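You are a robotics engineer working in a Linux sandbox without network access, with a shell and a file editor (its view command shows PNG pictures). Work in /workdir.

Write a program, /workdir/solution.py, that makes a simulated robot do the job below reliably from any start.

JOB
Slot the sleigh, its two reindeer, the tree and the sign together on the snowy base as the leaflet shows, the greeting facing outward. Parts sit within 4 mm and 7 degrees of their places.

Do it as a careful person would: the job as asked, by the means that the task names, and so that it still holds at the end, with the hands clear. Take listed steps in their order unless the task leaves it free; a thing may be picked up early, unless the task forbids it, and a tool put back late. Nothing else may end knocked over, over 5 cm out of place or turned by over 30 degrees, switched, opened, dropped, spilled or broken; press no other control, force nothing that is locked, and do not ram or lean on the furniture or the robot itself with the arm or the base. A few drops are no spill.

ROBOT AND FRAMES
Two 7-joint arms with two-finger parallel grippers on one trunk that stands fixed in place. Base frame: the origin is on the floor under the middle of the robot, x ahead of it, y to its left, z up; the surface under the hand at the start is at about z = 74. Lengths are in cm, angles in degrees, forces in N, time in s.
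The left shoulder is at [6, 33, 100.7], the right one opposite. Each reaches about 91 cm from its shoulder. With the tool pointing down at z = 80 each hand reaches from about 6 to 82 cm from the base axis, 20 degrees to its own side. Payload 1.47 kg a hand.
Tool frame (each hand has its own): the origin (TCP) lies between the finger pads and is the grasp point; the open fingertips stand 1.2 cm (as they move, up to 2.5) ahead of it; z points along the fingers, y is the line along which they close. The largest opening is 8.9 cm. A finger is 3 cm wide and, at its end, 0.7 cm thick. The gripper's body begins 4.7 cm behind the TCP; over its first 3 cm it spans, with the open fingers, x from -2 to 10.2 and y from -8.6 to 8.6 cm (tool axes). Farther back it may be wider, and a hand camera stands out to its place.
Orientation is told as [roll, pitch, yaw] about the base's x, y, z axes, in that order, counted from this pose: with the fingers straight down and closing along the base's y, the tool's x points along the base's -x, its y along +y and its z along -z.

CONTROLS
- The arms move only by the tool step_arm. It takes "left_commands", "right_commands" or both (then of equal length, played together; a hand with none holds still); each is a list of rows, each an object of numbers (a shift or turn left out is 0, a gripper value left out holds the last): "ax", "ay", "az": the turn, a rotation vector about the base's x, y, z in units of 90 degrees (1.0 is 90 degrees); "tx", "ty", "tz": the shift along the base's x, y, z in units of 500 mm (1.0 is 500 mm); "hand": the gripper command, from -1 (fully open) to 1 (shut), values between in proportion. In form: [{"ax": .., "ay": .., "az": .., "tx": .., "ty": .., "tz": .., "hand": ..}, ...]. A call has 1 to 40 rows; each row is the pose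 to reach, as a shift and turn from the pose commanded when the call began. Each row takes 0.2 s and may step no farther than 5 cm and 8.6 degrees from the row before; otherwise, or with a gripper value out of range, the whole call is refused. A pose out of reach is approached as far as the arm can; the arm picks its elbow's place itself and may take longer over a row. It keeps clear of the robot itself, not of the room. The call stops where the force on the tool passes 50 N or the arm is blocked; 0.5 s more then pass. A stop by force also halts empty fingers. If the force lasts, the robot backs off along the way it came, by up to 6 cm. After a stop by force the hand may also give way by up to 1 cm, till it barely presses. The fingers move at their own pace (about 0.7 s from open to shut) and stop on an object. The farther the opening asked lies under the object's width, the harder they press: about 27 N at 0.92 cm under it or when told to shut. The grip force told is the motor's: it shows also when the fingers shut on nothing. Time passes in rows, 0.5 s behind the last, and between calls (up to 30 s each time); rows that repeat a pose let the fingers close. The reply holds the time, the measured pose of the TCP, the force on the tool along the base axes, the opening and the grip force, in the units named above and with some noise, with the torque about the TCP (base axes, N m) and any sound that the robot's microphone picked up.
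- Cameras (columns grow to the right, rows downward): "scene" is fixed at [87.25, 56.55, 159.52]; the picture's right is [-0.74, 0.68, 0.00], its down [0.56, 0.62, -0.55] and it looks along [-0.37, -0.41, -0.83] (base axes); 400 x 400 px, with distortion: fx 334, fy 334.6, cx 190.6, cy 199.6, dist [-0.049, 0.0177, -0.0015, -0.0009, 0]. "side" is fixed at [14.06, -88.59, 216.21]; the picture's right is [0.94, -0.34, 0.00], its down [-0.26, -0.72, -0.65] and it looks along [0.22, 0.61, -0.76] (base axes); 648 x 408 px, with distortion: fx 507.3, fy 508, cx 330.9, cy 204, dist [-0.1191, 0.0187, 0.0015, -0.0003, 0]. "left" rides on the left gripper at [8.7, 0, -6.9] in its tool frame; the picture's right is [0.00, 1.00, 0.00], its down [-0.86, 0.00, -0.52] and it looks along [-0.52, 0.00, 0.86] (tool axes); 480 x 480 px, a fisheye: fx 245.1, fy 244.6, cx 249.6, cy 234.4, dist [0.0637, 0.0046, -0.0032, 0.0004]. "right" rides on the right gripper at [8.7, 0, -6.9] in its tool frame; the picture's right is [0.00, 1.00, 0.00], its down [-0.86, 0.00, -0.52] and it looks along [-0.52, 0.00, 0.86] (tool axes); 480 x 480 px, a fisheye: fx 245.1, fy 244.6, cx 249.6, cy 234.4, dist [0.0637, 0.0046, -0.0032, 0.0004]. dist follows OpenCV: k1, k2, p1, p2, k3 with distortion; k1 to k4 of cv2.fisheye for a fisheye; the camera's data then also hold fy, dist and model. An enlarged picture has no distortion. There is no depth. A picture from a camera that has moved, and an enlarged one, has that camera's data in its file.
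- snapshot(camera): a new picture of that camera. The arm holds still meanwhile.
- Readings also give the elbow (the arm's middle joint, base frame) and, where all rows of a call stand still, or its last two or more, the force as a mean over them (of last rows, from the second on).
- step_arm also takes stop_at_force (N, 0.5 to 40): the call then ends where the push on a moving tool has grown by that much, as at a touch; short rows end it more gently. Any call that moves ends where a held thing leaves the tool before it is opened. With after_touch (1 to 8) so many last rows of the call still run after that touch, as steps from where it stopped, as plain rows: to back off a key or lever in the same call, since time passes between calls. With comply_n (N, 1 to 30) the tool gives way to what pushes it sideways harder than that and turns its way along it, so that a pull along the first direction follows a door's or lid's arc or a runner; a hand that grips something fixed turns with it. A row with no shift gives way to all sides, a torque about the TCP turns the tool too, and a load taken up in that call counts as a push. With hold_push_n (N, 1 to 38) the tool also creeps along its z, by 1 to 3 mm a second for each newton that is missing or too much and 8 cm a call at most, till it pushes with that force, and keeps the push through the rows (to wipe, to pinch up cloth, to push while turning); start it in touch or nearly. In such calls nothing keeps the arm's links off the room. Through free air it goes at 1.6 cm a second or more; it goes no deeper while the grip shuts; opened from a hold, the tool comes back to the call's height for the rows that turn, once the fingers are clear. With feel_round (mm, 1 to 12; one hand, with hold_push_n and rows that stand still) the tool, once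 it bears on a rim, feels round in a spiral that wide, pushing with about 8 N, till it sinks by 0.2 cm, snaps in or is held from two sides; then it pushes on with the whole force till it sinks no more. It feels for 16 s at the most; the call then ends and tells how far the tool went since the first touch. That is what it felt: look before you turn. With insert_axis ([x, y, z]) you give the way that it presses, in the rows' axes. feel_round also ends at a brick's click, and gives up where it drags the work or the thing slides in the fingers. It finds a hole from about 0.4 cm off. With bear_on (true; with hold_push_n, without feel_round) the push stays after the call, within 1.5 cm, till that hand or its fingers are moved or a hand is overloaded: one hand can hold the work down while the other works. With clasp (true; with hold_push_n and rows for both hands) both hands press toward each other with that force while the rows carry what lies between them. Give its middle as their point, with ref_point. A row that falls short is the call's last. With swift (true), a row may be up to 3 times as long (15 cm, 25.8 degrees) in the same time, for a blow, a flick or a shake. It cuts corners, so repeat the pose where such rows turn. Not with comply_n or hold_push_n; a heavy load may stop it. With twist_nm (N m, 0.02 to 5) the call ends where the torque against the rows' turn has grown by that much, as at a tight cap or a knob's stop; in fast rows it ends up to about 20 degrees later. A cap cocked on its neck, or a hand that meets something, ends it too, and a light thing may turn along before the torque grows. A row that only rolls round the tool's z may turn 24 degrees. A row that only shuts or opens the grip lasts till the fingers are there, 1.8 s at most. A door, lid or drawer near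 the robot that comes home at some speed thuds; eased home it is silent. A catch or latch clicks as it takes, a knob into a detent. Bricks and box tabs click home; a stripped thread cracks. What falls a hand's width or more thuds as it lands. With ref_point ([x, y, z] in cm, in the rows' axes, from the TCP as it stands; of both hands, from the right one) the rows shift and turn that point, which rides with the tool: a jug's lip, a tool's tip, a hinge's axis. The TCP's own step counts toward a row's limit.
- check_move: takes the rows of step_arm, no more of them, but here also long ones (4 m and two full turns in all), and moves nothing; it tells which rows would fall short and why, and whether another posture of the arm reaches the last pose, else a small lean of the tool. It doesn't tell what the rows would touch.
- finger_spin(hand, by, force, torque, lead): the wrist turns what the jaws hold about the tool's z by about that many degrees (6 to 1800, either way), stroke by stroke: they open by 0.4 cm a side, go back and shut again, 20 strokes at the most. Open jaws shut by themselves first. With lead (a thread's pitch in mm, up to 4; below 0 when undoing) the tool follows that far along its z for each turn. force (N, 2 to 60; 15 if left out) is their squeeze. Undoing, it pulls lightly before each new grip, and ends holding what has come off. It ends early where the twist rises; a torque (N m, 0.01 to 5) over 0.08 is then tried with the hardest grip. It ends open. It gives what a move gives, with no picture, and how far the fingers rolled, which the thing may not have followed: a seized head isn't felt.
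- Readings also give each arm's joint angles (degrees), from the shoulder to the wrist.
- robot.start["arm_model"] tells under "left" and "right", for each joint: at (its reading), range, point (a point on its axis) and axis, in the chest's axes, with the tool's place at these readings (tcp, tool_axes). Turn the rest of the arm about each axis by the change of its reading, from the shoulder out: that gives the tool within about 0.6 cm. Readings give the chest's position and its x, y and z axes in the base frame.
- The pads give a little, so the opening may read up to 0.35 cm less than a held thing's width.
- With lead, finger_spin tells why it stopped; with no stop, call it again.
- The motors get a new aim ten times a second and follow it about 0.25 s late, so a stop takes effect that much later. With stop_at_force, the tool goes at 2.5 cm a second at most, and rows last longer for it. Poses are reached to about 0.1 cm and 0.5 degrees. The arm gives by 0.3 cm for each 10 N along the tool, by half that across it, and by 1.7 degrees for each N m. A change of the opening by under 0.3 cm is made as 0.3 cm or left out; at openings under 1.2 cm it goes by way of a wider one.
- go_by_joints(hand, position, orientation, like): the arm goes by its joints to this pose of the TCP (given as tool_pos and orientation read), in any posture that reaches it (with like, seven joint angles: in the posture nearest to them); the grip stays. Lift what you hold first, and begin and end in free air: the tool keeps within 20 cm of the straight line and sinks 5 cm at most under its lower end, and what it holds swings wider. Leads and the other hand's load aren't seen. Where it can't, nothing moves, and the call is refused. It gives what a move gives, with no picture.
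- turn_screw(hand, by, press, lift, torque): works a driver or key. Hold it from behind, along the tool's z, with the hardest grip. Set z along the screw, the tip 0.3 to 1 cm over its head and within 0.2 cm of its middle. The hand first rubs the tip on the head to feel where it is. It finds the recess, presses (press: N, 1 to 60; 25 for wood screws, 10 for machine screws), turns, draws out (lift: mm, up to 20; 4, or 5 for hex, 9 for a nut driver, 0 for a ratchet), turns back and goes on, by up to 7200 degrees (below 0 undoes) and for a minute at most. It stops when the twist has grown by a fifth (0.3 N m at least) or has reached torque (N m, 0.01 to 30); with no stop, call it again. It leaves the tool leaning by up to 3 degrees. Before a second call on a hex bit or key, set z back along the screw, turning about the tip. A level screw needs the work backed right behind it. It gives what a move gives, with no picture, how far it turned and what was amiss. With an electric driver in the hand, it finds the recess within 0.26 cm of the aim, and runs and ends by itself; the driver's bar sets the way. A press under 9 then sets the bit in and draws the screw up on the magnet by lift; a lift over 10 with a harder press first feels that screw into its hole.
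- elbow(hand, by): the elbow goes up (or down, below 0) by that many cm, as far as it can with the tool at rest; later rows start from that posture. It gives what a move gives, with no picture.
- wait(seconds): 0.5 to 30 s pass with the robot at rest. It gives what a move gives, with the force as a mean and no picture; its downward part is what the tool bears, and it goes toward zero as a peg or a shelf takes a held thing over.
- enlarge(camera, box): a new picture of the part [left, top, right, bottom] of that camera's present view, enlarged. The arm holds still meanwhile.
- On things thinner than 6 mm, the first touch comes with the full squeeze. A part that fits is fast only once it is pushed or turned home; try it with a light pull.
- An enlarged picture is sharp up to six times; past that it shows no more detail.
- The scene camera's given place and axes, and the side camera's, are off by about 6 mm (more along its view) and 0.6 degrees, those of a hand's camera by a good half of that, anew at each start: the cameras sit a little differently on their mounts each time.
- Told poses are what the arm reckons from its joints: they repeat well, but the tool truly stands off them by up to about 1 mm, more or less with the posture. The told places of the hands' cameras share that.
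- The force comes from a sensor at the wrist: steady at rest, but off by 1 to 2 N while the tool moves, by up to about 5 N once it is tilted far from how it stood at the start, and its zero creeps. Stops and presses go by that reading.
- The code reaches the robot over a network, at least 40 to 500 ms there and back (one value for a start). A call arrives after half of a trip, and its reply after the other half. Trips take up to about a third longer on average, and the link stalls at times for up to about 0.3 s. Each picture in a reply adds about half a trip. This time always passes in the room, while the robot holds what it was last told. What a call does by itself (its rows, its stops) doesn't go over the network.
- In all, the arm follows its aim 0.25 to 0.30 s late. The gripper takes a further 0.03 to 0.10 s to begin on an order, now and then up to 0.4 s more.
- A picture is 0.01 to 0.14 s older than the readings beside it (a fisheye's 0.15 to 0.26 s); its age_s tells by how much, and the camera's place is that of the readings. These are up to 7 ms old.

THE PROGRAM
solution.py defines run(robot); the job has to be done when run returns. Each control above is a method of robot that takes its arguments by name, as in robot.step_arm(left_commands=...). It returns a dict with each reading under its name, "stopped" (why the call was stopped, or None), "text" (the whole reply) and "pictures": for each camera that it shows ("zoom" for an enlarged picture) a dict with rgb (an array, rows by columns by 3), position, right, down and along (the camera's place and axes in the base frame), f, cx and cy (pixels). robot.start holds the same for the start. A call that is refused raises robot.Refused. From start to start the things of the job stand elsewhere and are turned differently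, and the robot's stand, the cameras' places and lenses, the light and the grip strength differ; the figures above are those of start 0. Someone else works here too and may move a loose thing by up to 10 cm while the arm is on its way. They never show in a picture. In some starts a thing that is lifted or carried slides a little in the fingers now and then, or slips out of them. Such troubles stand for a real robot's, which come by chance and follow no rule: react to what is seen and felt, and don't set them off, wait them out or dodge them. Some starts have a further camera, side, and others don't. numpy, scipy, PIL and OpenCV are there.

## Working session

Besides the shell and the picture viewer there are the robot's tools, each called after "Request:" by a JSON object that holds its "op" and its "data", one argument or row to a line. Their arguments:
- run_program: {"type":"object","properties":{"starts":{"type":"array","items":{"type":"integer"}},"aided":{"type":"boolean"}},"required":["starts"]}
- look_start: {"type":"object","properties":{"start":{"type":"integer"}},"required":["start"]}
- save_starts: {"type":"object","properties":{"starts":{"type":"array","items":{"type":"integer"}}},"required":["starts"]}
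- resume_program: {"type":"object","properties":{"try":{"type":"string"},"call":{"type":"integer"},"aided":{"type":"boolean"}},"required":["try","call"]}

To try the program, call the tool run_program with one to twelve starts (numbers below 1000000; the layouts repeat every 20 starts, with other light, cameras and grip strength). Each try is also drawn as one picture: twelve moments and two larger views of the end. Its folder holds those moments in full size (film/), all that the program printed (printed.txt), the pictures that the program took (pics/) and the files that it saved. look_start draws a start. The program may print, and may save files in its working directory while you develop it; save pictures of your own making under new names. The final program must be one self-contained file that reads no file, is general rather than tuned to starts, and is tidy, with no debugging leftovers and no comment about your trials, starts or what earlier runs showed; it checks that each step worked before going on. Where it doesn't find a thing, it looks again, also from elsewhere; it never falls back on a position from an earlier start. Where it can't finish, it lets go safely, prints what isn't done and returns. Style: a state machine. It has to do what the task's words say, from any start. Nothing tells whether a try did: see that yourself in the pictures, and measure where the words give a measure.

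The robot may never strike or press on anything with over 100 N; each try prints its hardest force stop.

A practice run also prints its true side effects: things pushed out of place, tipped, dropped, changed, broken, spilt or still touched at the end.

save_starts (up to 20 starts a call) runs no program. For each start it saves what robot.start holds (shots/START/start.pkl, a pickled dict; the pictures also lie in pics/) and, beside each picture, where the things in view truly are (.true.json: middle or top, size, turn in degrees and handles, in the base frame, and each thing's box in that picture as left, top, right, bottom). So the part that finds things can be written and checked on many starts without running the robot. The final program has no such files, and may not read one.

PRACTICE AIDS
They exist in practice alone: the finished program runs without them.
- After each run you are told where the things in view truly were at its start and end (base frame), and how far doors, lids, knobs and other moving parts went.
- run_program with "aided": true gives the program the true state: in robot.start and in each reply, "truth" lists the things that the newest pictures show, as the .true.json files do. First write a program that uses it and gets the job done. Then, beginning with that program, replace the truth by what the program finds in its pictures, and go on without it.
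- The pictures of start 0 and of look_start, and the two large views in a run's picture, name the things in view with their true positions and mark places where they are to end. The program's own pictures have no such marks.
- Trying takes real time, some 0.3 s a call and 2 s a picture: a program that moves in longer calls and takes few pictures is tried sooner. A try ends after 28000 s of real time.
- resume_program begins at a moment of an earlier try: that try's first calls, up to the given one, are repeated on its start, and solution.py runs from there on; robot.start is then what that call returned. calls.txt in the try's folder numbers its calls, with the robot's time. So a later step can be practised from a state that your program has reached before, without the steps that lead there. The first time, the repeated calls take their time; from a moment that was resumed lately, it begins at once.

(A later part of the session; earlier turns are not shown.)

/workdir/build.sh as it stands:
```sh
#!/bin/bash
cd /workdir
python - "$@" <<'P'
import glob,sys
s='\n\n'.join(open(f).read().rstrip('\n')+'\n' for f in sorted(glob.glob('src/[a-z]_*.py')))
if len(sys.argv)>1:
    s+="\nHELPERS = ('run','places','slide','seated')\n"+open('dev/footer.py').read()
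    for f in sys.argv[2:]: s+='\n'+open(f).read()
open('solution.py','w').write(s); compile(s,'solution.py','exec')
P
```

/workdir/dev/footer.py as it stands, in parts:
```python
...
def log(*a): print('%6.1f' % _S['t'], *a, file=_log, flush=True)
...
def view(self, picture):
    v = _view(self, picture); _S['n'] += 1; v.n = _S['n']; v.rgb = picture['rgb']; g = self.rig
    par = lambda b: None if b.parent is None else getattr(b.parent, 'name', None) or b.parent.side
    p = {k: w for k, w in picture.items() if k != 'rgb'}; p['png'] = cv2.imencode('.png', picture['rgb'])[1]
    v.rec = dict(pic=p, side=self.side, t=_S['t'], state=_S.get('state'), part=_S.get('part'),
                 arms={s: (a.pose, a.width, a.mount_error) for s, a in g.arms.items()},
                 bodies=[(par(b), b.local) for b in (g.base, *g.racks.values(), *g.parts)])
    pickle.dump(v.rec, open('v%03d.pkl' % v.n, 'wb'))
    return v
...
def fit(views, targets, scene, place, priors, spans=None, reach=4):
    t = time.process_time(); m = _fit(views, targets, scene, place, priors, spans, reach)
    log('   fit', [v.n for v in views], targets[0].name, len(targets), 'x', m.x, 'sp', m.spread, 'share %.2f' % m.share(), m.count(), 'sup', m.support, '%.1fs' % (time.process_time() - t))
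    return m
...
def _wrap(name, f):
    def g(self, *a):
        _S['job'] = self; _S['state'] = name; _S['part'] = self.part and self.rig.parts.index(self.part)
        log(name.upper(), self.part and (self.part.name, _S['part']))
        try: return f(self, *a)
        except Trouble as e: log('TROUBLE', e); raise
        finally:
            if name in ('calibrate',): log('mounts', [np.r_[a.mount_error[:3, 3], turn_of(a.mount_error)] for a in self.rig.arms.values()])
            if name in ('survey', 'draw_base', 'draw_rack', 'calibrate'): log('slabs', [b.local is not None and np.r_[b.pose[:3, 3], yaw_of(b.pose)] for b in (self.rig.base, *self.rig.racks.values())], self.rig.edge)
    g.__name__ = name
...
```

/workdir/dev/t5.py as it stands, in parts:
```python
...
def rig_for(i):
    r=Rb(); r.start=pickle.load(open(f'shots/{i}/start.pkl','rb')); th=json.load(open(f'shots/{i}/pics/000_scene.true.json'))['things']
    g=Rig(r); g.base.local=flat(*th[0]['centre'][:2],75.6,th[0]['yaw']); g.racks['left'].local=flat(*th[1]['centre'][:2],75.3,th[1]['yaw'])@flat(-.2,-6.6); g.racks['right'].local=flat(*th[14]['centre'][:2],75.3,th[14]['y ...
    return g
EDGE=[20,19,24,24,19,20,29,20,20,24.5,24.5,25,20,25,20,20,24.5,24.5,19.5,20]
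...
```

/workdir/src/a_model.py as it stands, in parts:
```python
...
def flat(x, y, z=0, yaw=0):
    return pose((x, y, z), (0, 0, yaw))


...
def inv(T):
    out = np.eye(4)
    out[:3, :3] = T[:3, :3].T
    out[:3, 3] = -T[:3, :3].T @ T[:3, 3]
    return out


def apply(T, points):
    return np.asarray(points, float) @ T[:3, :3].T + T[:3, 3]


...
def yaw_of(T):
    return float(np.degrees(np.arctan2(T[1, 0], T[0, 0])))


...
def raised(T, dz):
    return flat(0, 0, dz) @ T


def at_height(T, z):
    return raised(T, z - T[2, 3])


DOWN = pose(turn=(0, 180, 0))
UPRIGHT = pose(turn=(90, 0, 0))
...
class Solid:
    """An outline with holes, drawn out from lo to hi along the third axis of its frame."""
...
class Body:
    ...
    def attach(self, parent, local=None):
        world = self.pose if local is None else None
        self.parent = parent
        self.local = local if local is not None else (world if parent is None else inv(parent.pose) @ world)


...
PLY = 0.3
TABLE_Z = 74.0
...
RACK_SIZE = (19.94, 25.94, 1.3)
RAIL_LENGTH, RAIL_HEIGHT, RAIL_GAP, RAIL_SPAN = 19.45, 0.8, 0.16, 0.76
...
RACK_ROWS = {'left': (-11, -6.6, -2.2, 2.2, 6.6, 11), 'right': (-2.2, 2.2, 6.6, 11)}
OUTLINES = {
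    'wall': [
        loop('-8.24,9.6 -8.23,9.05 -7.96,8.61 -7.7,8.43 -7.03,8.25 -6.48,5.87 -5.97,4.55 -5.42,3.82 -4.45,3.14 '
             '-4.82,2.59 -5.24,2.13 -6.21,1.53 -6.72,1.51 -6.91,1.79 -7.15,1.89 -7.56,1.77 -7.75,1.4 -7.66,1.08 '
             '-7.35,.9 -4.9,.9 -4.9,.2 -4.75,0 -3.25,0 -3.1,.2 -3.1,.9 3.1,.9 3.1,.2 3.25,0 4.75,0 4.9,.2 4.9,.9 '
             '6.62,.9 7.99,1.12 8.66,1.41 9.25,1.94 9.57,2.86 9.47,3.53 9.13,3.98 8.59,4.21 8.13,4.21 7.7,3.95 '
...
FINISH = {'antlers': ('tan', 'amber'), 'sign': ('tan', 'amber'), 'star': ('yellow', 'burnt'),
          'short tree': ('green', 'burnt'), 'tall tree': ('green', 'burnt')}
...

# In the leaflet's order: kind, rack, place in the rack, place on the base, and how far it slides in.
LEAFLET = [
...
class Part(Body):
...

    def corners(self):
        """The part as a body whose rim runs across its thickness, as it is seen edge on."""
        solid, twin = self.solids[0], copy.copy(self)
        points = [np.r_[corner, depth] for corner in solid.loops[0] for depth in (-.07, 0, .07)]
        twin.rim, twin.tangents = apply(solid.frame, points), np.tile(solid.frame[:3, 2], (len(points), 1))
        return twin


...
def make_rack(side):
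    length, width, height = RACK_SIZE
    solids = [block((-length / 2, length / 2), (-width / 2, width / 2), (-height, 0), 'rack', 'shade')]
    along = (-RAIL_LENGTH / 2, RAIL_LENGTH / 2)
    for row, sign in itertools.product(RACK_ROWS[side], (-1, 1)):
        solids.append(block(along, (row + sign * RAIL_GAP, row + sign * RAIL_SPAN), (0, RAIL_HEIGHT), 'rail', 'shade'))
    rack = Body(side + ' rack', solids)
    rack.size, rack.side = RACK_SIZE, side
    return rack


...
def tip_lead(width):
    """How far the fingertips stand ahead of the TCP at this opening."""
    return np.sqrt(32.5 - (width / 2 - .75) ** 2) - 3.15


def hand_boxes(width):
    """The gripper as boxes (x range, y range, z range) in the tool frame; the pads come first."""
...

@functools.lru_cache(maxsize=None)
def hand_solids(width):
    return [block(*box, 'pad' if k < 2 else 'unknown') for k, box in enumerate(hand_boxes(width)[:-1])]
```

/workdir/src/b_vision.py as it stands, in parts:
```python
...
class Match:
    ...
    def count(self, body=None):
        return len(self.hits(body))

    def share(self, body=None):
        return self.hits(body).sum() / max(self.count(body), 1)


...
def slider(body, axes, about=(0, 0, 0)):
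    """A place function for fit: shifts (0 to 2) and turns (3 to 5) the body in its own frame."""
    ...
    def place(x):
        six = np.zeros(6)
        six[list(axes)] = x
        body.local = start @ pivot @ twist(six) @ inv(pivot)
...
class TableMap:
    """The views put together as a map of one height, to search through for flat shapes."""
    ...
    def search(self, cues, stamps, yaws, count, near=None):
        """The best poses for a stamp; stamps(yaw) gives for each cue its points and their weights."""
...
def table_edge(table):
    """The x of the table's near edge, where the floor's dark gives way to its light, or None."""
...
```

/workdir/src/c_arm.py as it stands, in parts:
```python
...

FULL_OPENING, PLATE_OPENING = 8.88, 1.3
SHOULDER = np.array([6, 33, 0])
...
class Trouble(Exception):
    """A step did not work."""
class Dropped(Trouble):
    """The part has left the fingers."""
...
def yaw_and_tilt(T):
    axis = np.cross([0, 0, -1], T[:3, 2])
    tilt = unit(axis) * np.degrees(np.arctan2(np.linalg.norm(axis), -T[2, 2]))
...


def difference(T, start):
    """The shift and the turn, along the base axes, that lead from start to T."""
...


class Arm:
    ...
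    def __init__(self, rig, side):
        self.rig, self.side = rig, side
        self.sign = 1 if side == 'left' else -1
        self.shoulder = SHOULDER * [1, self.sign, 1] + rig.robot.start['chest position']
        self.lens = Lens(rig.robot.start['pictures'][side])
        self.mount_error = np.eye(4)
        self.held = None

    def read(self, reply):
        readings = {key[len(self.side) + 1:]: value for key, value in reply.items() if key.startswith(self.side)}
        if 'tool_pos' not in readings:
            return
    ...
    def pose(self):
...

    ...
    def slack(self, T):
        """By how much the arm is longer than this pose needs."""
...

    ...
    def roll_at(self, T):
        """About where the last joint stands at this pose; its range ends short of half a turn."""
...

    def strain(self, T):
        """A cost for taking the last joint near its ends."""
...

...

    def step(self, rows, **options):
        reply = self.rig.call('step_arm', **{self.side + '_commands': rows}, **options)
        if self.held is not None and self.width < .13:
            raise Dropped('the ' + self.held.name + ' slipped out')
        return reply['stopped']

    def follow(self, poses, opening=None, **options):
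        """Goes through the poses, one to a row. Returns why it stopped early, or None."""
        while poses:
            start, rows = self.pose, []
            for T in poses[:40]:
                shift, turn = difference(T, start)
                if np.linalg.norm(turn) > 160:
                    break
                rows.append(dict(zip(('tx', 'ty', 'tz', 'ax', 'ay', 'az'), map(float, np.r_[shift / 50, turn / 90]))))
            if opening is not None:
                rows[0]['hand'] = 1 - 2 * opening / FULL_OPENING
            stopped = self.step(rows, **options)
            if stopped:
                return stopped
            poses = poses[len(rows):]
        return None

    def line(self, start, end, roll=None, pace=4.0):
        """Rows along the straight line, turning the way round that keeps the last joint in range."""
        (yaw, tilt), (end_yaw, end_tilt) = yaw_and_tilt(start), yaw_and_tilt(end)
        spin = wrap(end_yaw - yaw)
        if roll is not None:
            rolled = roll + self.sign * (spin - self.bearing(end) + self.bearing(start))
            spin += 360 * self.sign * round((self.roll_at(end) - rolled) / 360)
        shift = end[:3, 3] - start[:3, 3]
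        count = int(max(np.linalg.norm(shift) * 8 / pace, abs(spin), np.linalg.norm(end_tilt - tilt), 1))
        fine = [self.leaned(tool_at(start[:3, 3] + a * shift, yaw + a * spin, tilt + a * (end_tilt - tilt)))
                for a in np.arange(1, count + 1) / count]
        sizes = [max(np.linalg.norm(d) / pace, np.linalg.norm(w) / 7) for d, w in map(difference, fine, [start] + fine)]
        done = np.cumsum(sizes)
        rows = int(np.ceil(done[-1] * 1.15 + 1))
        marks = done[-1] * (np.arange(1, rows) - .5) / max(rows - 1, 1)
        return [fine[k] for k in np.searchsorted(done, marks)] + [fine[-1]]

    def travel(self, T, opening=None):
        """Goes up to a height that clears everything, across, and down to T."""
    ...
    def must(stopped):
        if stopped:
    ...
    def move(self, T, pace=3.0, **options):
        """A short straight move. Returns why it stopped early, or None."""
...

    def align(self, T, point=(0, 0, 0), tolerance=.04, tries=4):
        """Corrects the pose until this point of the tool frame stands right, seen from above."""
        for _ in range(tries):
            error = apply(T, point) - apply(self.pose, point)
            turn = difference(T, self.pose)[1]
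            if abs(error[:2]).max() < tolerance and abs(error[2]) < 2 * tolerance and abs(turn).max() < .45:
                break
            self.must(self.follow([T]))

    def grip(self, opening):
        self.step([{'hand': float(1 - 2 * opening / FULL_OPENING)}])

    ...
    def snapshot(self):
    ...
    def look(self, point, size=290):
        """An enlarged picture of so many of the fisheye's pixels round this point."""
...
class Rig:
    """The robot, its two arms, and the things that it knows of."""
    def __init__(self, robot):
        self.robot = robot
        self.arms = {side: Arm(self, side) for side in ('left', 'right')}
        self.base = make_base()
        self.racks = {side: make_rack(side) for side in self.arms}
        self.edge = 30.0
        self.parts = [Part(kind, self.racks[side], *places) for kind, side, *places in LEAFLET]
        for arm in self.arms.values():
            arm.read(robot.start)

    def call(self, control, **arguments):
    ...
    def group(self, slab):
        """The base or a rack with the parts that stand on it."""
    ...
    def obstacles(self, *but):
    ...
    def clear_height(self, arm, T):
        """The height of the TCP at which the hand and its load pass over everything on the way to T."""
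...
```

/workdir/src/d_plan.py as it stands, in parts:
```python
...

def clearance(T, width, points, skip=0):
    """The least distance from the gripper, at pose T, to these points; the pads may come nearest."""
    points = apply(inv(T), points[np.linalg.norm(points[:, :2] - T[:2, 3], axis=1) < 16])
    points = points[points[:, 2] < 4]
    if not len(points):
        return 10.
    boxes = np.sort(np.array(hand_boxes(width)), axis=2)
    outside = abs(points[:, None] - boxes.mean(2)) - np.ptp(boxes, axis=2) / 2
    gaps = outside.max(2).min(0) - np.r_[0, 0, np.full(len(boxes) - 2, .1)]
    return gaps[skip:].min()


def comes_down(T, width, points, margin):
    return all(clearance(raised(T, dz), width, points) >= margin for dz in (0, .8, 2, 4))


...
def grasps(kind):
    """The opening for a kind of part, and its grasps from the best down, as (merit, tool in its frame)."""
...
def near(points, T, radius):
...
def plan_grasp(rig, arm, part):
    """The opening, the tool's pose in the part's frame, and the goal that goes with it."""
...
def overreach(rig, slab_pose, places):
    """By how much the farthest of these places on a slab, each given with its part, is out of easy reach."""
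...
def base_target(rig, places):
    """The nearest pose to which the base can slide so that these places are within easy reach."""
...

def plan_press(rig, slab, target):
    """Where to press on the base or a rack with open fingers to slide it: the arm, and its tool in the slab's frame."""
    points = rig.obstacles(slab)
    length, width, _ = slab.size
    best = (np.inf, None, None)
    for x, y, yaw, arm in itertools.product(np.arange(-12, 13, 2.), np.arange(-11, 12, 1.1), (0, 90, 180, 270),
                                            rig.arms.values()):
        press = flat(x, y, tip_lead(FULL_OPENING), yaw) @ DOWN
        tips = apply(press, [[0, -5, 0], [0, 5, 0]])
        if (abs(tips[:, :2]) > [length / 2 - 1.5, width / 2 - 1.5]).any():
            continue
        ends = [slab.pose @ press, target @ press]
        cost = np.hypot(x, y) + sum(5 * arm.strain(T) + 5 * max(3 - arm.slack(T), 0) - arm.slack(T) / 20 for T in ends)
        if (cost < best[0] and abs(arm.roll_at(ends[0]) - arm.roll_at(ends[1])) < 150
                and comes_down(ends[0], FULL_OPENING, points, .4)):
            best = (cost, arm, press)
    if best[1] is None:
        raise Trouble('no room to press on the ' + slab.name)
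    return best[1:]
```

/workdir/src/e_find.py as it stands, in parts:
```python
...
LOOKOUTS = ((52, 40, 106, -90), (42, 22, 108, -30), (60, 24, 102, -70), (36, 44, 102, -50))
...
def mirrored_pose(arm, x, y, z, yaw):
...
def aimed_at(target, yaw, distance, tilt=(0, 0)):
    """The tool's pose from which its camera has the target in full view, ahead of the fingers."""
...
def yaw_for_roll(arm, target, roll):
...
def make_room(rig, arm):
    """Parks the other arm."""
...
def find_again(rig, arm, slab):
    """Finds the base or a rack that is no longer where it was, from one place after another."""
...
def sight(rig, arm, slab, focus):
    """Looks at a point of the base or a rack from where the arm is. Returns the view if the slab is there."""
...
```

```bash
cd /workdir; python - <<'P'
import re
def sub(f,a,b,n=1):
    s=open(f).read(); assert s.count(a)>=1,(f,a); open(f,'w').write(s.replace(a,b) if n==0 else s.replace(a,b,n))
def between(f,a,b,new):
    s=open(f).read(); i=s.index(a); j=s.index(b,i) if b else len(s); open(f,'w').write(s[:i]+new+s[j:])
f='src/a_model.py'
between(f,"# In the leaflet's order","    def corners(self)",'''# How far above its place a part first meets its mates, and how far the joint then slides.
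JOINTS = {'wall': (.9, .9), 'bearer': (3, 1), 'seat': (1.2, .4), 'backrest': (3.9, 1.8), 'dashboard': (3.5, 1.8),
          'leg': (.9, .9), 'body': (2, 1), 'antlers': (1.6, .8), 'short tree': (.9, .9), 'tall tree': (7.6, 3.8),
          'star': (2.1, .8), 'sign': (.9, .9)}

# In the leaflet's order: kind, rack, place in the rack, place on the base, and the steps that it builds on.
LEAFLET = [
    ('wall', 'left', flat(-.5, 6.6), flat(-2.7, 2.5, -.9), ()),
    ('wall', 'left', flat(-.5, 11), flat(-2.7, -2.5, -.9), ()),
    ('bearer', 'left', flat(-5, -11), flat(-4.42, 0, 2.12, 90), (0, 1)),
    ('bearer', 'left', flat(5, -11), flat(-.42, 0, 2.12, 90), (0, 1)),
    ('seat', 'right', flat(0, -9.3, .95), flat(-2.42, 0, 4.17), (2, 3)),
    ('backrest', 'left', flat(-5, -2.2), flat(-7.42, 0, 3.66, 90), (0, 1)),
    ('dashboard', 'left', flat(5, -2.2), flat(2.37, 0, 2.98, 90), (0, 1)),
    ('leg', 'right', flat(-7, -2.2), flat(10.7, -3, -.9, 90), ()),
    ('leg', 'right', flat(0, -2.2), flat(13.9, -3, -.9, 90), ()),
    ('leg', 'right', flat(7, -2.2), flat(12.1, 3.2, -.9, 90), ()),
    ('leg', 'right', flat(7, 2.2), flat(15.3, 3.2, -.9, 90), ()),
    ('body', 'right', flat(-3.65, 6.6), flat(13.26, -3, 2.8), (7, 8)),
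    ('body', 'right', flat(3.85, 11), flat(14.66, 3.2, 2.8), (9, 10)),
    ('antlers', 'right', flat(-3, 2.2), flat(15.66, -3, 6.42, 90), (11,)),
    ('antlers', 'right', flat(-6, 11), flat(17.06, 3.2, 6.42, 90), (12,)),
    ('short tree', 'left', flat(-5, 2.2), flat(-15.2, 1.4, -.9), ()),
    ('tall tree', 'left', flat(5, 2.2), flat(-15.2, 1.4, 0, 90), (15,)),
    ('star', 'left', flat(6.8, -6.6), flat(-15.2, 1.4, 7.88), (16,)),
    ('sign', 'left', flat(-4, -6.6), flat(-2.2, -5.7, -.9), ()),
]


class Part(Body):
    """A plywood part. Its x runs along it and its z upward; all but the seat stand on edge."""

    def __init__(self, kind, rack, home, goal, mates):
        face, side = FINISH.get(kind, ('brown', 'burnt'))
        frame = np.eye(4) if kind == 'seat' else UPRIGHT
        super().__init__(kind, [Solid(OUTLINES[kind], -PLY / 2, PLY / 2, face, side, frame)])
        self.rack, self.home, self.goal, self.mates = rack, home, goal, mates
        self.travel, self.depth = JOINTS[kind]
        self.attach(rack, home)
        self.middle = (self.rim.min(0) + self.rim.max(0)) / 2
        self.reach = np.array([0, 0, self.rim[:, 2].max() + 1])

''')
sub(f,"rack.size, rack.side = RACK_SIZE, side","rack.size, rack.side, rack.drawn = RACK_SIZE, side, 0.")
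sub(f,'''@functools.lru_cache(maxsize=None)
def hand_solids''','''@functools.lru_cache(maxsize=None)
def hand_extents(width):
    """The middles and the half sizes of the gripper's boxes."""
    boxes = np.array(hand_boxes(width))
    return boxes.mean(2), np.ptp(boxes, axis=2) / 2


@functools.lru_cache(maxsize=None)
def hand_solids''')

f='src/c_arm.py'
sub(f,"        self.held = None\n\n    def read","        self.held = None\n        self.read(rig.robot.start)\n        self.aim = self.pose\n\n    def read")
between(f,"    def step(self, rows","    def line(",'''    def step(self, rows, **options):
        """Plays the rows. Returns why they stopped early, or None."""
        before = self.width
        stopped = self.rig.call('step_arm', **{self.side + '_commands': rows}, **options)['stopped']
        if stopped or 'hold_push_n' in options:
            self.aim = self.pose
        if self.held is not None and self.width < before / 2:
            raise Dropped('the ' + self.held.name + ' slipped out')
        return stopped

    def follow(self, poses, opening=None, **options):
        """Goes through the poses, one to a row. Returns why it stopped early, or None.

        Rows count from the commanded pose, which is kept as aim; readings only nudge that.
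        """
        while poses:
            rows = []
            for T in poses[:40]:
                shift, turn = difference(T, self.aim)
                if np.linalg.norm(turn) > 160:
                    break
                rows.append(dict(zip(('tx', 'ty', 'tz', 'ax', 'ay', 'az'), map(float, np.r_[shift / 50, turn / 90]))))
            if opening is not None:
                rows[0]['hand'] = 1 - 2 * opening / FULL_OPENING
            stopped = self.step(rows, **options)
            if stopped:
                return stopped
            last, poses = poses[len(rows) - 1], poses[len(rows):]
            shift, turn = difference(self.pose, last)
            gain = .12 if np.linalg.norm(shift) < .4 and np.linalg.norm(turn) < 2 else 1
            self.aim = pose(last[:3, 3] + gain * shift, gain * turn) @ pose(-last[:3, 3]) @ last
        return None

''')
between(f,"    def align(self","    def grip(self","")
sub(f,"        self.parts = [Part(kind, self.racks[side], *places) for kind, side, *places in LEAFLET]\n        for arm in self.arms.values():\n            arm.read(robot.start)\n",
"        self.parts = []\n        for kind, side, home, goal, mates in LEAFLET:\n            self.parts.append(Part(kind, self.racks[side], home, goal, [self.parts[k] for k in mates]))\n")
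sub(f,"FULL_OPENING, PLATE_OPENING = 8.88, 1.3","FULL_OPENING, PLATE_OPENING, RAIL_OPENING = 8.88, 1.3, 2.6")

f='src/d_plan.py'
between(f,"def clearance","def comes_down",'''def clearance(T, width, points, skip=0):
    """The least distance from the gripper, at pose T, to these points; the pads may come nearest."""
    middles, halves = hand_extents(width)
    points = apply(inv(T), points)
    points = points[(abs(points - [3, 0, -10]) < [9, 9.5, 13.5]).all(1)]
    if not len(points):
        return 10.
    gaps = (abs(points[:, None] - middles) - halves).max(2).min(0)
    gaps[2:] -= .1
    return gaps[skip:].min()


''')
between(f,"def plan_press",None,'''def handles(rig, slab):
    """Grasps to slide a rack by its rails or the base by a part, as (opening, tool in the slab's frame, part)."""
    if slab is not rig.base:
        return [(RAIL_OPENING, flat(x, y, tip_lead(2 * RAIL_SPAN) + .15, yaw) @ DOWN, None)
                for x, y, yaw in itertools.product(np.arange(-6, 6.1, .5), RACK_ROWS[slab.side], (0, 180))]
    return [(PLATE_OPENING, part.local @ grasp, part) for part in rig.group(slab)[1:] if part.name != 'seat'
            for merit, grasp in grasps(part.name)[1][:600] if merit > .3]


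def plan_slide(rig, slab, target):
    """The arm and the handle, low and near the middle, by which to slide the base or a rack to the target."""
    options = []
    for handle, arm in itertools.product(handles(rig, slab), rig.arms.values()):
        ends = [T @ handle[1] for T in (slab.pose, target)]
        lever = (handle[1][:3, 3] @ slab.pose[:3, :3].T) * [.3, 1, 1.5]
        cost = np.linalg.norm(lever) + sum(5 * arm.strain(T) + 5 * max(2 - arm.slack(T), 0) - arm.slack(T) / 20 for T in ends)
        if abs(arm.roll_at(ends[0]) - arm.roll_at(ends[1])) < 150 and arm.slack(ends[0]) > 0:
            options.append((cost, arm, handle))
    for _, arm, (opening, grasp, part) in sorted(options, key=lambda option: option[0]):
        T, gripped = slab.pose @ grasp, part or slab
        if (comes_down(T, opening, near(rig.obstacles(gripped), T, 14), .25)
                and clearance(T, opening, apply(gripped.pose, gripped.rim), skip=10) > .3):
            return arm, opening, grasp
    raise Trouble('no room to take hold of the ' + slab.name)
''')
P
cat > src/f_job.py <<'E'
# ------------------------------------------------------------------ the job

HOME_TOLERANCE = 0.25


def descent(arm, T, gentle=(), offset=(0, 0), fade=0):
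    """Rows straight down to T; they are short near the gentle heights above T, where a touch may come.

    The way down keeps aside by the offset until it fades out below the given height.
    """
    height, poses = arm.pose[2, 3] - T[2, 3], []
    while True:
        poses.append(flat(*np.multiply(offset, np.clip(height - fade + 1, 0, 1)), height) @ T)
        if height <= 0:
            return poses[:1] + poses + poses[-1:]
        height = max(height - (.15 if any(-.3 < height - h < .45 for h in gentle) else .4), 0)


def held_pose(part, tool):
    """The part's pose in the tool frame once the pads have centred it between them."""
    local = inv(tool) @ part.pose
    across = local[:3, 0 if part.name == 'seat' else 1]
    onto = np.array([0, np.sign(across[1]), 0])
    local = pose(turn=np.degrees(np.cross(across, onto))) @ local
    local[1, 3] = 0
    return local


def beside(arm, T, distance):
    """The pose shifted along its closing line, toward the shoulder or, below zero, away from it."""
    return pose(T[:3, 1] * distance * np.sign(T[:3, 1] @ (arm.shoulder - T[:3, 3]))) @ T


class Job:
    """The state machine. Each state is a method that returns the next state, or None at the end."""

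    def __init__(self, robot):
        self.rig = Rig(robot)
        self.todo = list(self.rig.parts)
        self.uncalibrated = list(self.rig.arms.values())
        self.part = self.arm = self.opening = self.grasp = self.goal = None
        self.visits, self.failed = {}, []

    def run(self):
        state = self.survey
        while state is not None:
            key = (state.__name__, self.part)
            self.visits[key] = self.visits.get(key, 0) + 1
            try:
                state = state() if self.visits[key] <= 8 else self.give_up()
            except Dropped as trouble:
                print('Trouble:', trouble)
                state = self.seek
            except Trouble as trouble:
                print('Trouble:', trouble)
                state = self.give_up()

    def survey(self):
        """Finds the base and both racks."""
        rig, views = self.rig, []
        missing = [rig.base, *rig.racks.values()]
        for lookout in LOOKOUTS:
            for arm in rig.arms.values():
                arm.travel(mirrored_pose(arm, *lookout))
            views += [arm.snapshot() for arm in rig.arms.values()]
            missing = [slab for slab in missing if not search(rig, slab, views[-2:])]
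            if not missing:
                rig.edge = table_edge(TableMap(views, TABLE_Z, xs=(10, 45))) or rig.edge
                return self.calibrate
        raise Trouble('the ' + missing[0].name + ' is not to be seen')

    def calibrate(self):
        arm = self.uncalibrated[-1]
        if calibrate(self.rig, arm):
            self.uncalibrated.pop()
        else:
            find_again(self.rig, arm, self.rig.base)
        return self.calibrate if self.uncalibrated else self.choose

    def choose(self):
        """Takes up the next part in the leaflet's order."""
        rig = self.rig
        if not self.todo:
            return self.restore
        self.part = part = self.todo[0]
        self.arm = rig.arms[part.rack.side]
        if any(mate in self.failed for mate in part.mates):
            return self.skip
        if (len(rig.group(rig.base)) > 1 and overreach(rig, rig.base.pose, self.places()) > .5
                and overreach(rig, base_target(rig, self.places()), self.places()) + 1 < overreach(rig, rig.base.pose, self.places())):
            return self.draw_base
        if part.parent is part.rack and self.rack_excess() > .5:
            return self.draw_rack
        return self.approach

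    def skip(self):
        self.todo.remove(self.part)
        self.failed.append(self.part)
        return self.choose

    def places(self):
        return [(part, raised(part.goal, part.travel)) for part in self.todo]

    def rack_excess(self):
        return overreach(self.rig, self.part.rack.pose, [(self.part, raised(self.part.local, -3))])

    def lower_onto(self, arm, T, top):
        """Goes over T and comes down on it, gently from where the fingertips pass this height."""
        above = at_height(T, top + 3.6)
        over = at_height(T, max(arm.pose[2, 3], above[2, 3]))
        arm.must(arm.follow(arm.line(arm.pose, over) + arm.line(over, above, pace=2.5)))
        arm.must(arm.follow(descent(arm, T), stop_at_force=5))

    def slide(self, slab, move):
        """Takes hold of the base or a rack and slides it over the table to move(its pose)."""
        rig = self.rig
        arm, opening, grasp = plan_slide(rig, slab, move(slab.pose))
        make_room(rig, arm)
        T = slab.pose @ grasp
        arm.travel(at_height(beside(arm, T, 4.5), rig.clear_height(arm, T)), opening)
        if not sight(rig, arm, slab, apply(slab.pose, grasp[:3, 3] * [1, 1, 0])):
            find_again(rig, arm, slab)
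            return False
        start, target = slab.pose, move(slab.pose)
        self.lower_onto(arm, start @ grasp, near(rig.obstacles(), T, 3)[:, 2].max())
        arm.grip(0)
        grasp = inv(start) @ arm.aim
        shift, turn = difference(target, start)
        path = between(start, target, int(np.linalg.norm(shift) / .45 + abs(turn[2]) / 1.5) + 2)
        arm.follow([T @ grasp for T in path + path[-1:]], stop_at_force=20)
        moved = arm.pose @ inv(grasp)
        slab.local = flat(*moved[:2, 3], start[2, 3], yaw_of(moved))
        self.withdraw(arm, opening)
        if not sight(rig, arm, slab, apply(slab.pose, grasp[:3, 3] * [1, 1, 0])):
            find_again(rig, arm, slab)
        return True

    def withdraw(self, arm, opening):
        """Opens the fingers, draws them straight up, and steps aside for a look."""
        arm.grip(opening)
        start = arm.aim
        up = at_height(start, self.rig.clear_height(arm, start))
        arm.must(arm.follow(arm.line(start, up, pace=2) + arm.line(up, beside(arm, up, 7))))

    def draw_base(self):
        """Slides the base to where the arms reach all places on it."""
        target = base_target(self.rig, self.places())
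        self.slide(self.rig.base, lambda start: target)
        return self.choose

    def draw_rack(self):
        """Slides a rack nearer until the arm reaches the next part."""
        rack, far = self.part.rack, self.rack_excess() + .5
        if self.slide(rack, lambda start: flat(-far, 0) @ start):
            rack.drawn += far
        return self.choose

    def restore(self):
        """Slides the racks back to where they stood."""
        for rack in self.rig.racks.values():
            if rack.drawn > 2:
                if self.slide(rack, lambda start: flat(rack.drawn, 0) @ start):
                    rack.drawn = 0
                return self.restore
        return self.finish

    def approach(self):
        """Goes over the part and finds just where it stands."""
        rig, arm, part = self.rig, self.arm, self.part
        make_room(rig, arm)
        self.opening, self.grasp, self.goal = plan_grasp(rig, arm, part)
        pick = part.pose @ self.grasp
        arm.travel(at_height(beside(arm, pick, 4.5), rig.clear_height(arm, pick)), self.opening)
        view = sight(rig, arm, part.parent, apply(part.pose, part.middle))
        if view is None:
            find_again(rig, arm, part.parent)
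            return self.choose
        match = fit([view], [part], rig.scene, slider(part, (0, 1)), (.5, .1), (1.5, 0))
        return self.grip if match.share() > .55 else self.seek

    def grip(self):
        """Takes the part and lifts it out of its rack."""
        arm, part = self.arm, self.part
        self.lower_onto(arm, part.pose @ self.grasp, apply(part.pose, part.rim)[:, 2].max())
        arm.grip(0)
        if abs(arm.width - (5.6 if part.name == 'seat' else PLY) + .05) > (.4 if part.name == 'seat' else .13):
            raise Trouble('the fingers did not close on the ' + part.name)
        part.attach(arm, held_pose(part, arm.aim))
        arm.held = part
        arm.must(arm.move(raised(arm.aim, 1.5), pace=.5))
        return self.carry

    def seated(self):
        """The tool's pose when the held part is home."""
        return self.rig.base.pose @ self.goal @ inv(self.part.local)

    def carry(self):
        """Brings the part over its place and finds just where that is."""
        rig, arm, part = self.rig, self.arm, self.part
        T = self.seated()
        arm.travel(at_height(T, max(rig.clear_height(arm, T), T[2, 3] + part.travel + 2)))
        if not sight(rig, arm, rig.base, apply(rig.base.pose, self.goal[:3, 3])):
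            find_again(rig, arm, rig.base)
            return self.carry
        return self.aim

    def aim(self):
        """Lowers the part to just above its slots and looks once more."""
        rig, arm, part = self.rig, self.arm, self.part
        hover = raised(self.seated(), part.travel + 1)
        arm.must(arm.follow(arm.line(arm.pose, hover, pace=2) + [hover]))
        view = sight(rig, arm, rig.base, apply(rig.base.pose, self.goal[:3, 3]))
        if view is None:
            return self.carry
        axes = (0, 1, 5) if part.name == 'seat' else (1, 3, 5)
        fit([view], [part], rig.scene, slider(part, axes, part.middle), (.1, .1, 1) if part.name == 'seat' else (.1, .3, .3))
        for mate in part.mates:
            if mate.name in ('leg', 'short tree'):
                mate.local = mate.goal
                fit([view], [mate], rig.scene, slider(mate, [3], (0, 0, .45)), [1.5], [2.5])
        return self.insert

    def insert(self):
        """Slides the part in, feeling round for the slot where it catches."""
        arm, part = self.arm, self.part
        T, joint = self.seated(), raised(self.goal, part.depth)[:3, 3]
        leans = [apply(mate.local @ inv(mate.goal), joint) - joint for mate in part.mates] or [np.zeros(3)]
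        offset = (self.rig.base.pose[:3, :3] @ np.mean(leans, 0))[:2]
        for spiral in (3, 5, None):
            way = descent(arm, raised(T, -.3), [part.travel + .2, part.depth + .2, .2], offset, part.depth)
            arm.follow(way, stop_at_force=7)
            if arm.pose[2, 3] - T[2, 3] < HOME_TOLERANCE:
                return self.release
            if spiral:
                arm.step([{}] * 2, hold_push_n=10, feel_round=spiral, insert_axis=[0, 0, -1])
                T = flat(*(part.pose - T @ part.local)[:2, 3]) @ T
                offset = (0, 0)
                if arm.pose[2, 3] - T[2, 3] < -HOME_TOLERANCE:
                    return self.release
        if self.visits['insert', part] > 1:
            return self.release
        arm.must(arm.move(raised(self.seated(), part.travel + 3), pace=1))
        return self.aim

    def release(self):
        """Lets go and looks whether the part sits in its place."""
        rig, arm, part = self.rig, self.arm, self.part
        arm.held = None
        part.goal = self.goal
        part.attach(rig.base, self.goal)
        self.withdraw(arm, self.opening)
        view = sight(rig, arm, rig.base, apply(part.pose, part.middle))
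        for spans in (None, (0, 0, .8, 0, 0, 0)):
            match = view and fit([view], [part], rig.scene, slider(part, range(6)), (.05, .05, .5, 3, 3, 1), spans)
            part.attach(rig.base, self.goal)
            if match and match.share() > .65 and abs(match.x[2]) < .25:
                self.todo.remove(part)
                return self.choose
        return self.seek

    def seek(self):
        """Looks for a part that is not where it ought to be."""
        rig, arm, part = self.rig, self.arm, self.part
        spot = np.r_[part.pose[:2, 3], 76]
        arm.held = None
        part.attach(part.rack, part.home)
        views = []
        for roll in (110, 35, -35, -110):
            T = aimed_at(spot, yaw_for_roll(arm, spot, roll), 26)
            arm.travel(at_height(T, max(T[2, 3], rig.clear_height(arm, T))), FULL_OPENING)
            views.append(arm.look(spot, 330))
        arm.snapshot()
        match = fit(views, [part], rig.scene, slider(part, (0, 1)), (.5, .1), (3, 0))
        if match.share() > .7:
            return self.choose
        part.attach(None, flat(0, 0, 0))
        return self.skip

    def finish(self):
        for arm in self.rig.arms.values():
            make_room(self.rig, arm)
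        if self.failed:
            print('Not done:', ', '.join(part.name for part in self.failed))

    def give_up(self):
        print('Not done:', ', '.join(part.name for part in self.todo))


def run(robot):
    Job(robot).run()
E
sed -i "s/HELPERS = ([^)]*)/HELPERS = ('run','places','slide','seated','rack_excess','lower_onto','withdraw')/" build.sh
python - <<'P'
f='/workdir/dev/footer.py'; s=open(f).read()
s=s.replace("    return r\nRig.call","""    if 'truth' in r and control in ('snapshot', 'enlarge'):
        th = r['truth']['things'] if isinstance(r['truth'], dict) else r['truth']; _S['truth'] = th; j = _S['job']
        if j is not None and j.part is not None and _S['state'] in ('carry', 'aim', 'release', 'seek', 'approach', 'check'):
            p = j.part; c = [t for t in th if p.name.rstrip('s') in t['name']]
            if c:
                m = apply(p.pose, p.middle); t = min(c, key=lambda t: np.linalg.norm(t['centre'] - m))
                log('   TRUE', p.name, ((t['centre'] - m) @ p.pose[:3, :3]).round(1), t['centre'], t['yaw'], t['tilt'], t['foot_top_z'], 'model %.1f %.1f' % (apply(p.pose, p.rim)[:, 2].min(), apply(p.pose, p.rim)[:, 2].max()))
    return r
Rig.call""")
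s=s.replace("v.rec = dict(pic=p,","v.rec = dict(truth=_S.get('truth'), pic=p,")
s=s.replace("'draw_rack', 'calibrate')","'draw_rack', 'calibrate', 'restore')")
open(f,'w').write(s)
P
cat > dev/t7.py <<'E'
from t5 import *
for i in range(20):
    g=rig_for(i); g.edge=EDGE[i]; t=time.time(); pl=[(p,raised(p.goal,p.travel)) for p in g.parts]
    o=overreach(g,g.base.pose,pl); out='%d over %.1f'%(i,o)
    for s,r in g.racks.items():
        o2=overreach(g,r.pose,[(p,raised(p.local,-3)) for p in g.parts if p.rack is r]); out+=' | %s %.1f'%(s,o2)
        if o2>.5: arm,op,P=plan_slide(g,r,flat(-o2,0)@r.pose); out+=' %s %s'%(arm.side,P[:2,3])
    p=g.parts[0]; arm=g.arms['left']; op,G,goal=plan_grasp(g,arm,p); out+=' wall slack %.1f %.1f tilt %s'%(arm.slack(p.pose@G),arm.slack(g.base.pose@goal@G),yaw_and_tilt(G)[1].round())
    p.attach(g.base,goal)
    if o>.5:
        T=base_target(g,pl[1:]); d,w=difference(T,g.base.pose); arm,op,P=plan_slide(g,g.base,T); out+=' -> %s %.0f left %.1f  %s %s'%(d[:2],w[2],overreach(g,T,pl),arm.side,P[:3,3])
    print(out,'%.1fs'%(time.time()-t))
g=rig_for(1)
for p in g.parts:
    t=time.time(); arm=g.arms[p.rack.side]; o,G,goal=plan_grasp(g,arm,p)
    print(p.name,apply(G,[0,0,2.5]).round(2),yaw_and_tilt(G),round(arm.roll_at(p.pose@G)),round(arm.roll_at(g.base.pose@goal@G)),'%.1f'%(time.time()-t)); p.attach(g.base,goal)
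E
export PYTHONDONTWRITEBYTECODE=1; python dev/t7.py
```

```text
0 over 11.6 | left 0.0 | right 0.0 wall slack 14.3 23.4 tilt [0. 0.] -> [-12.  -6.] 0 left 0.0  left [-4.552  2.5    4.623] 1.4s
1 over 0.0 | left 0.0 | right 0.4 wall slack 20.7 11.6 tilt [0. 0.] 0.0s
2 over 18.4 | left 1.9 left [ 0.  -6.6] | right 0.0 wall slack 4.6 17.4 tilt [0. 0.] -> [-15.   -7.5] -14 left 0.6  left [-4.552  2.5    4.623] 1.3s
3 over 5.2 | left 0.0 | right 0.0 wall slack 12.5 9.7 tilt [0. 0.] -> [-6.  -1.5] 0 left 0.0  left [-2.152  2.5    4.623] 1.1s
4 over 9.7 | left 0.0 | right 0.0 wall slack 22.5 6.7 tilt [ 0. -0.] -> [-15.   0.] 0 left 0.0  right [-2.117  2.5    4.414] 1.1s
5 over 0.0 | left 0.0 | right 0.0 wall slack 8.2 14.2 tilt [ 0. -0.] 0.0s
6 over 9.8 | left 5.1 left [-1.  -6.6] | right 2.7 right [-1.  -2.2] wall slack 1.5 3.4 tilt [ 0. -0.] -> [-10.5   3. ] 0 left 0.0  left [-2.117  2.5    4.414] 1.3s
7 over 4.5 | left 0.0 | right 0.0 wall slack 12.2 20.2 tilt [0. 0.] -> [-4.5 -3. ] 0 left 0.0  right [-4.552  2.5    4.623] 1.1s
8 over 5.5 | left 0.3 | right 0.0 wall slack 6.4 10.2 tilt [ 0. -0.] -> [-6.  3.] 0 left 0.0  right [-2.117  2.5    4.414] 1.1s
9 over 18.1 | left 0.0 | right 6.2 right [ 0.  -2.2] wall slack 11.2 18.9 tilt [0. 0.] -> [-13.5 -10.5] -21 left 0.0  left [-4.552  2.5    4.623] 1.2s
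10 over 0.0 | left 0.0 | right 0.0 wall slack 10.3 17.6 tilt [ 0. -0.] 0.0s
11 over 14.7 | left 2.3 left [-0.5 -6.6] | right 3.5 right [ 0.  -2.2] wall slack 4.3 17.7 tilt [0. 0.] -> [-10.5 -12. ] 0 left 0.0  right [-4.552  2.5    4.623] 1.3s
12 over 15.3 | left 0.0 | right 3.1 right [ 0.  -2.2] wall slack 10.2 15.1 tilt [ 0. -0.] -> [-18.   -1.5] 7 left 2.5  left [-2.117  2.5    4.414] 1.3s
13 over 4.0 | left 0.0 | right 0.0 wall slack 7.4 13.1 tilt [ 0. -0.] -> [-7.5  0. ] 0 left 0.0  left [-2.117  2.5    4.414] 1.1s
14 over 10.2 | left 0.0 | right 0.9 right [ 0.  -2.2] wall slack 14.2 6.2 tilt [ 0. -0.] -> [-9.   7.5] 0 left 0.0  left [-2.117  2.5    4.414] 1.2s
15 over 0.4 | left 0.0 | right 0.0 wall slack 13.0 14.0 tilt [0. 0.] 0.0s
16 over 8.3 | left 0.0 | right 0.3 wall slack 14.7 24.7 tilt [0. 0.] -> [-6. -3.] -14 left 0.0  left [-2.152  2.5    4.623] 1.1s
17 over 9.1 | left 0.0 | right 0.0 wall slack 12.1 14.3 tilt [0. 0.] -> [-9.  -4.5] 0 left 0.0  left [-2.752  2.5    4.623] 1.1s
18 over 0.0 | left 0.0 | right 0.0 wall slack 7.9 22.9 tilt [ 0. -0.] 0.0s
19 over 1.2 | left 0.0 | right 0.0 wall slack 16.3 17.5 tilt [0. 0.] -> [-1.5 -1.5] 0 left 0.0  right [-4.552  2.5    4.623] 1.1s
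wall [-0.    0.    3.11] (180.0, array([0., 0.])) -63 68 0.0
wall [-0.    0.    3.11] (180.0, array([0., 0.])) -65 69 0.0
bearer [-0.    0.    1.12] (180.0, array([0., 0.])) -56 -20 0.2
bearer [-0.    0.    1.12] (180.0, array([0., 0.])) -44 -23 0.1
seat [ 0.   -0.   -0.83] (-90.0, array([-0., -0.])) -10 -87 0.0
backrest [-0.    0.    3.12] (180.0, array([0., 0.])) -62 -17 1.0
dashboard [0.29 0.   2.62] (180.0, array([  0., -28.])) -52 -26 6.6
leg [-0.    0.    2.02] (0.0, array([ 0., -0.])) -92 -90 0.2
leg [-0.    0.    2.02] (0.0, array([ 0., -0.])) -99 -90 0.0
leg [-0.    0.    2.02] (0.0, array([ 0., -0.])) -106 -85 0.0
leg [-0.    0.    2.02] (0.0, array([ 0., -0.])) -105 -85 0.0
body [0.9  0.   2.32] (180.0, array([0., 0.])) 85 0 0.3
body [0.6  0.   2.32] (180.0, array([0., 0.])) 79 5 0.2
antlers [-0.    0.    1.92] (0.0, array([ 0., -0.])) -95 -90 0.2
antlers [-0.    0.    1.92] (0.0, array([ 0., -0.])) -92 -85 0.1
short tree [-0.    0.    4.82] (0.0, array([ 0., -0.])) 115 80 0.2
tall tree [-0.    0.    7.92] (180.0, array([0., 0.])) -55 -10 0.9
star [0.9  0.   2.22] (180.0, array([ 0., 15.])) -45 -99 1.5
sign [-0.    0.    1.62] (180.0, array([0., 0.])) -58 70 0.2
```

```bash
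cd /workdir; sed -i 's/held_pose(part, arm.aim)/held_pose(part, arm.pose)/' src/f_job.py; ./build.sh dev
```

```text
(no output)
```

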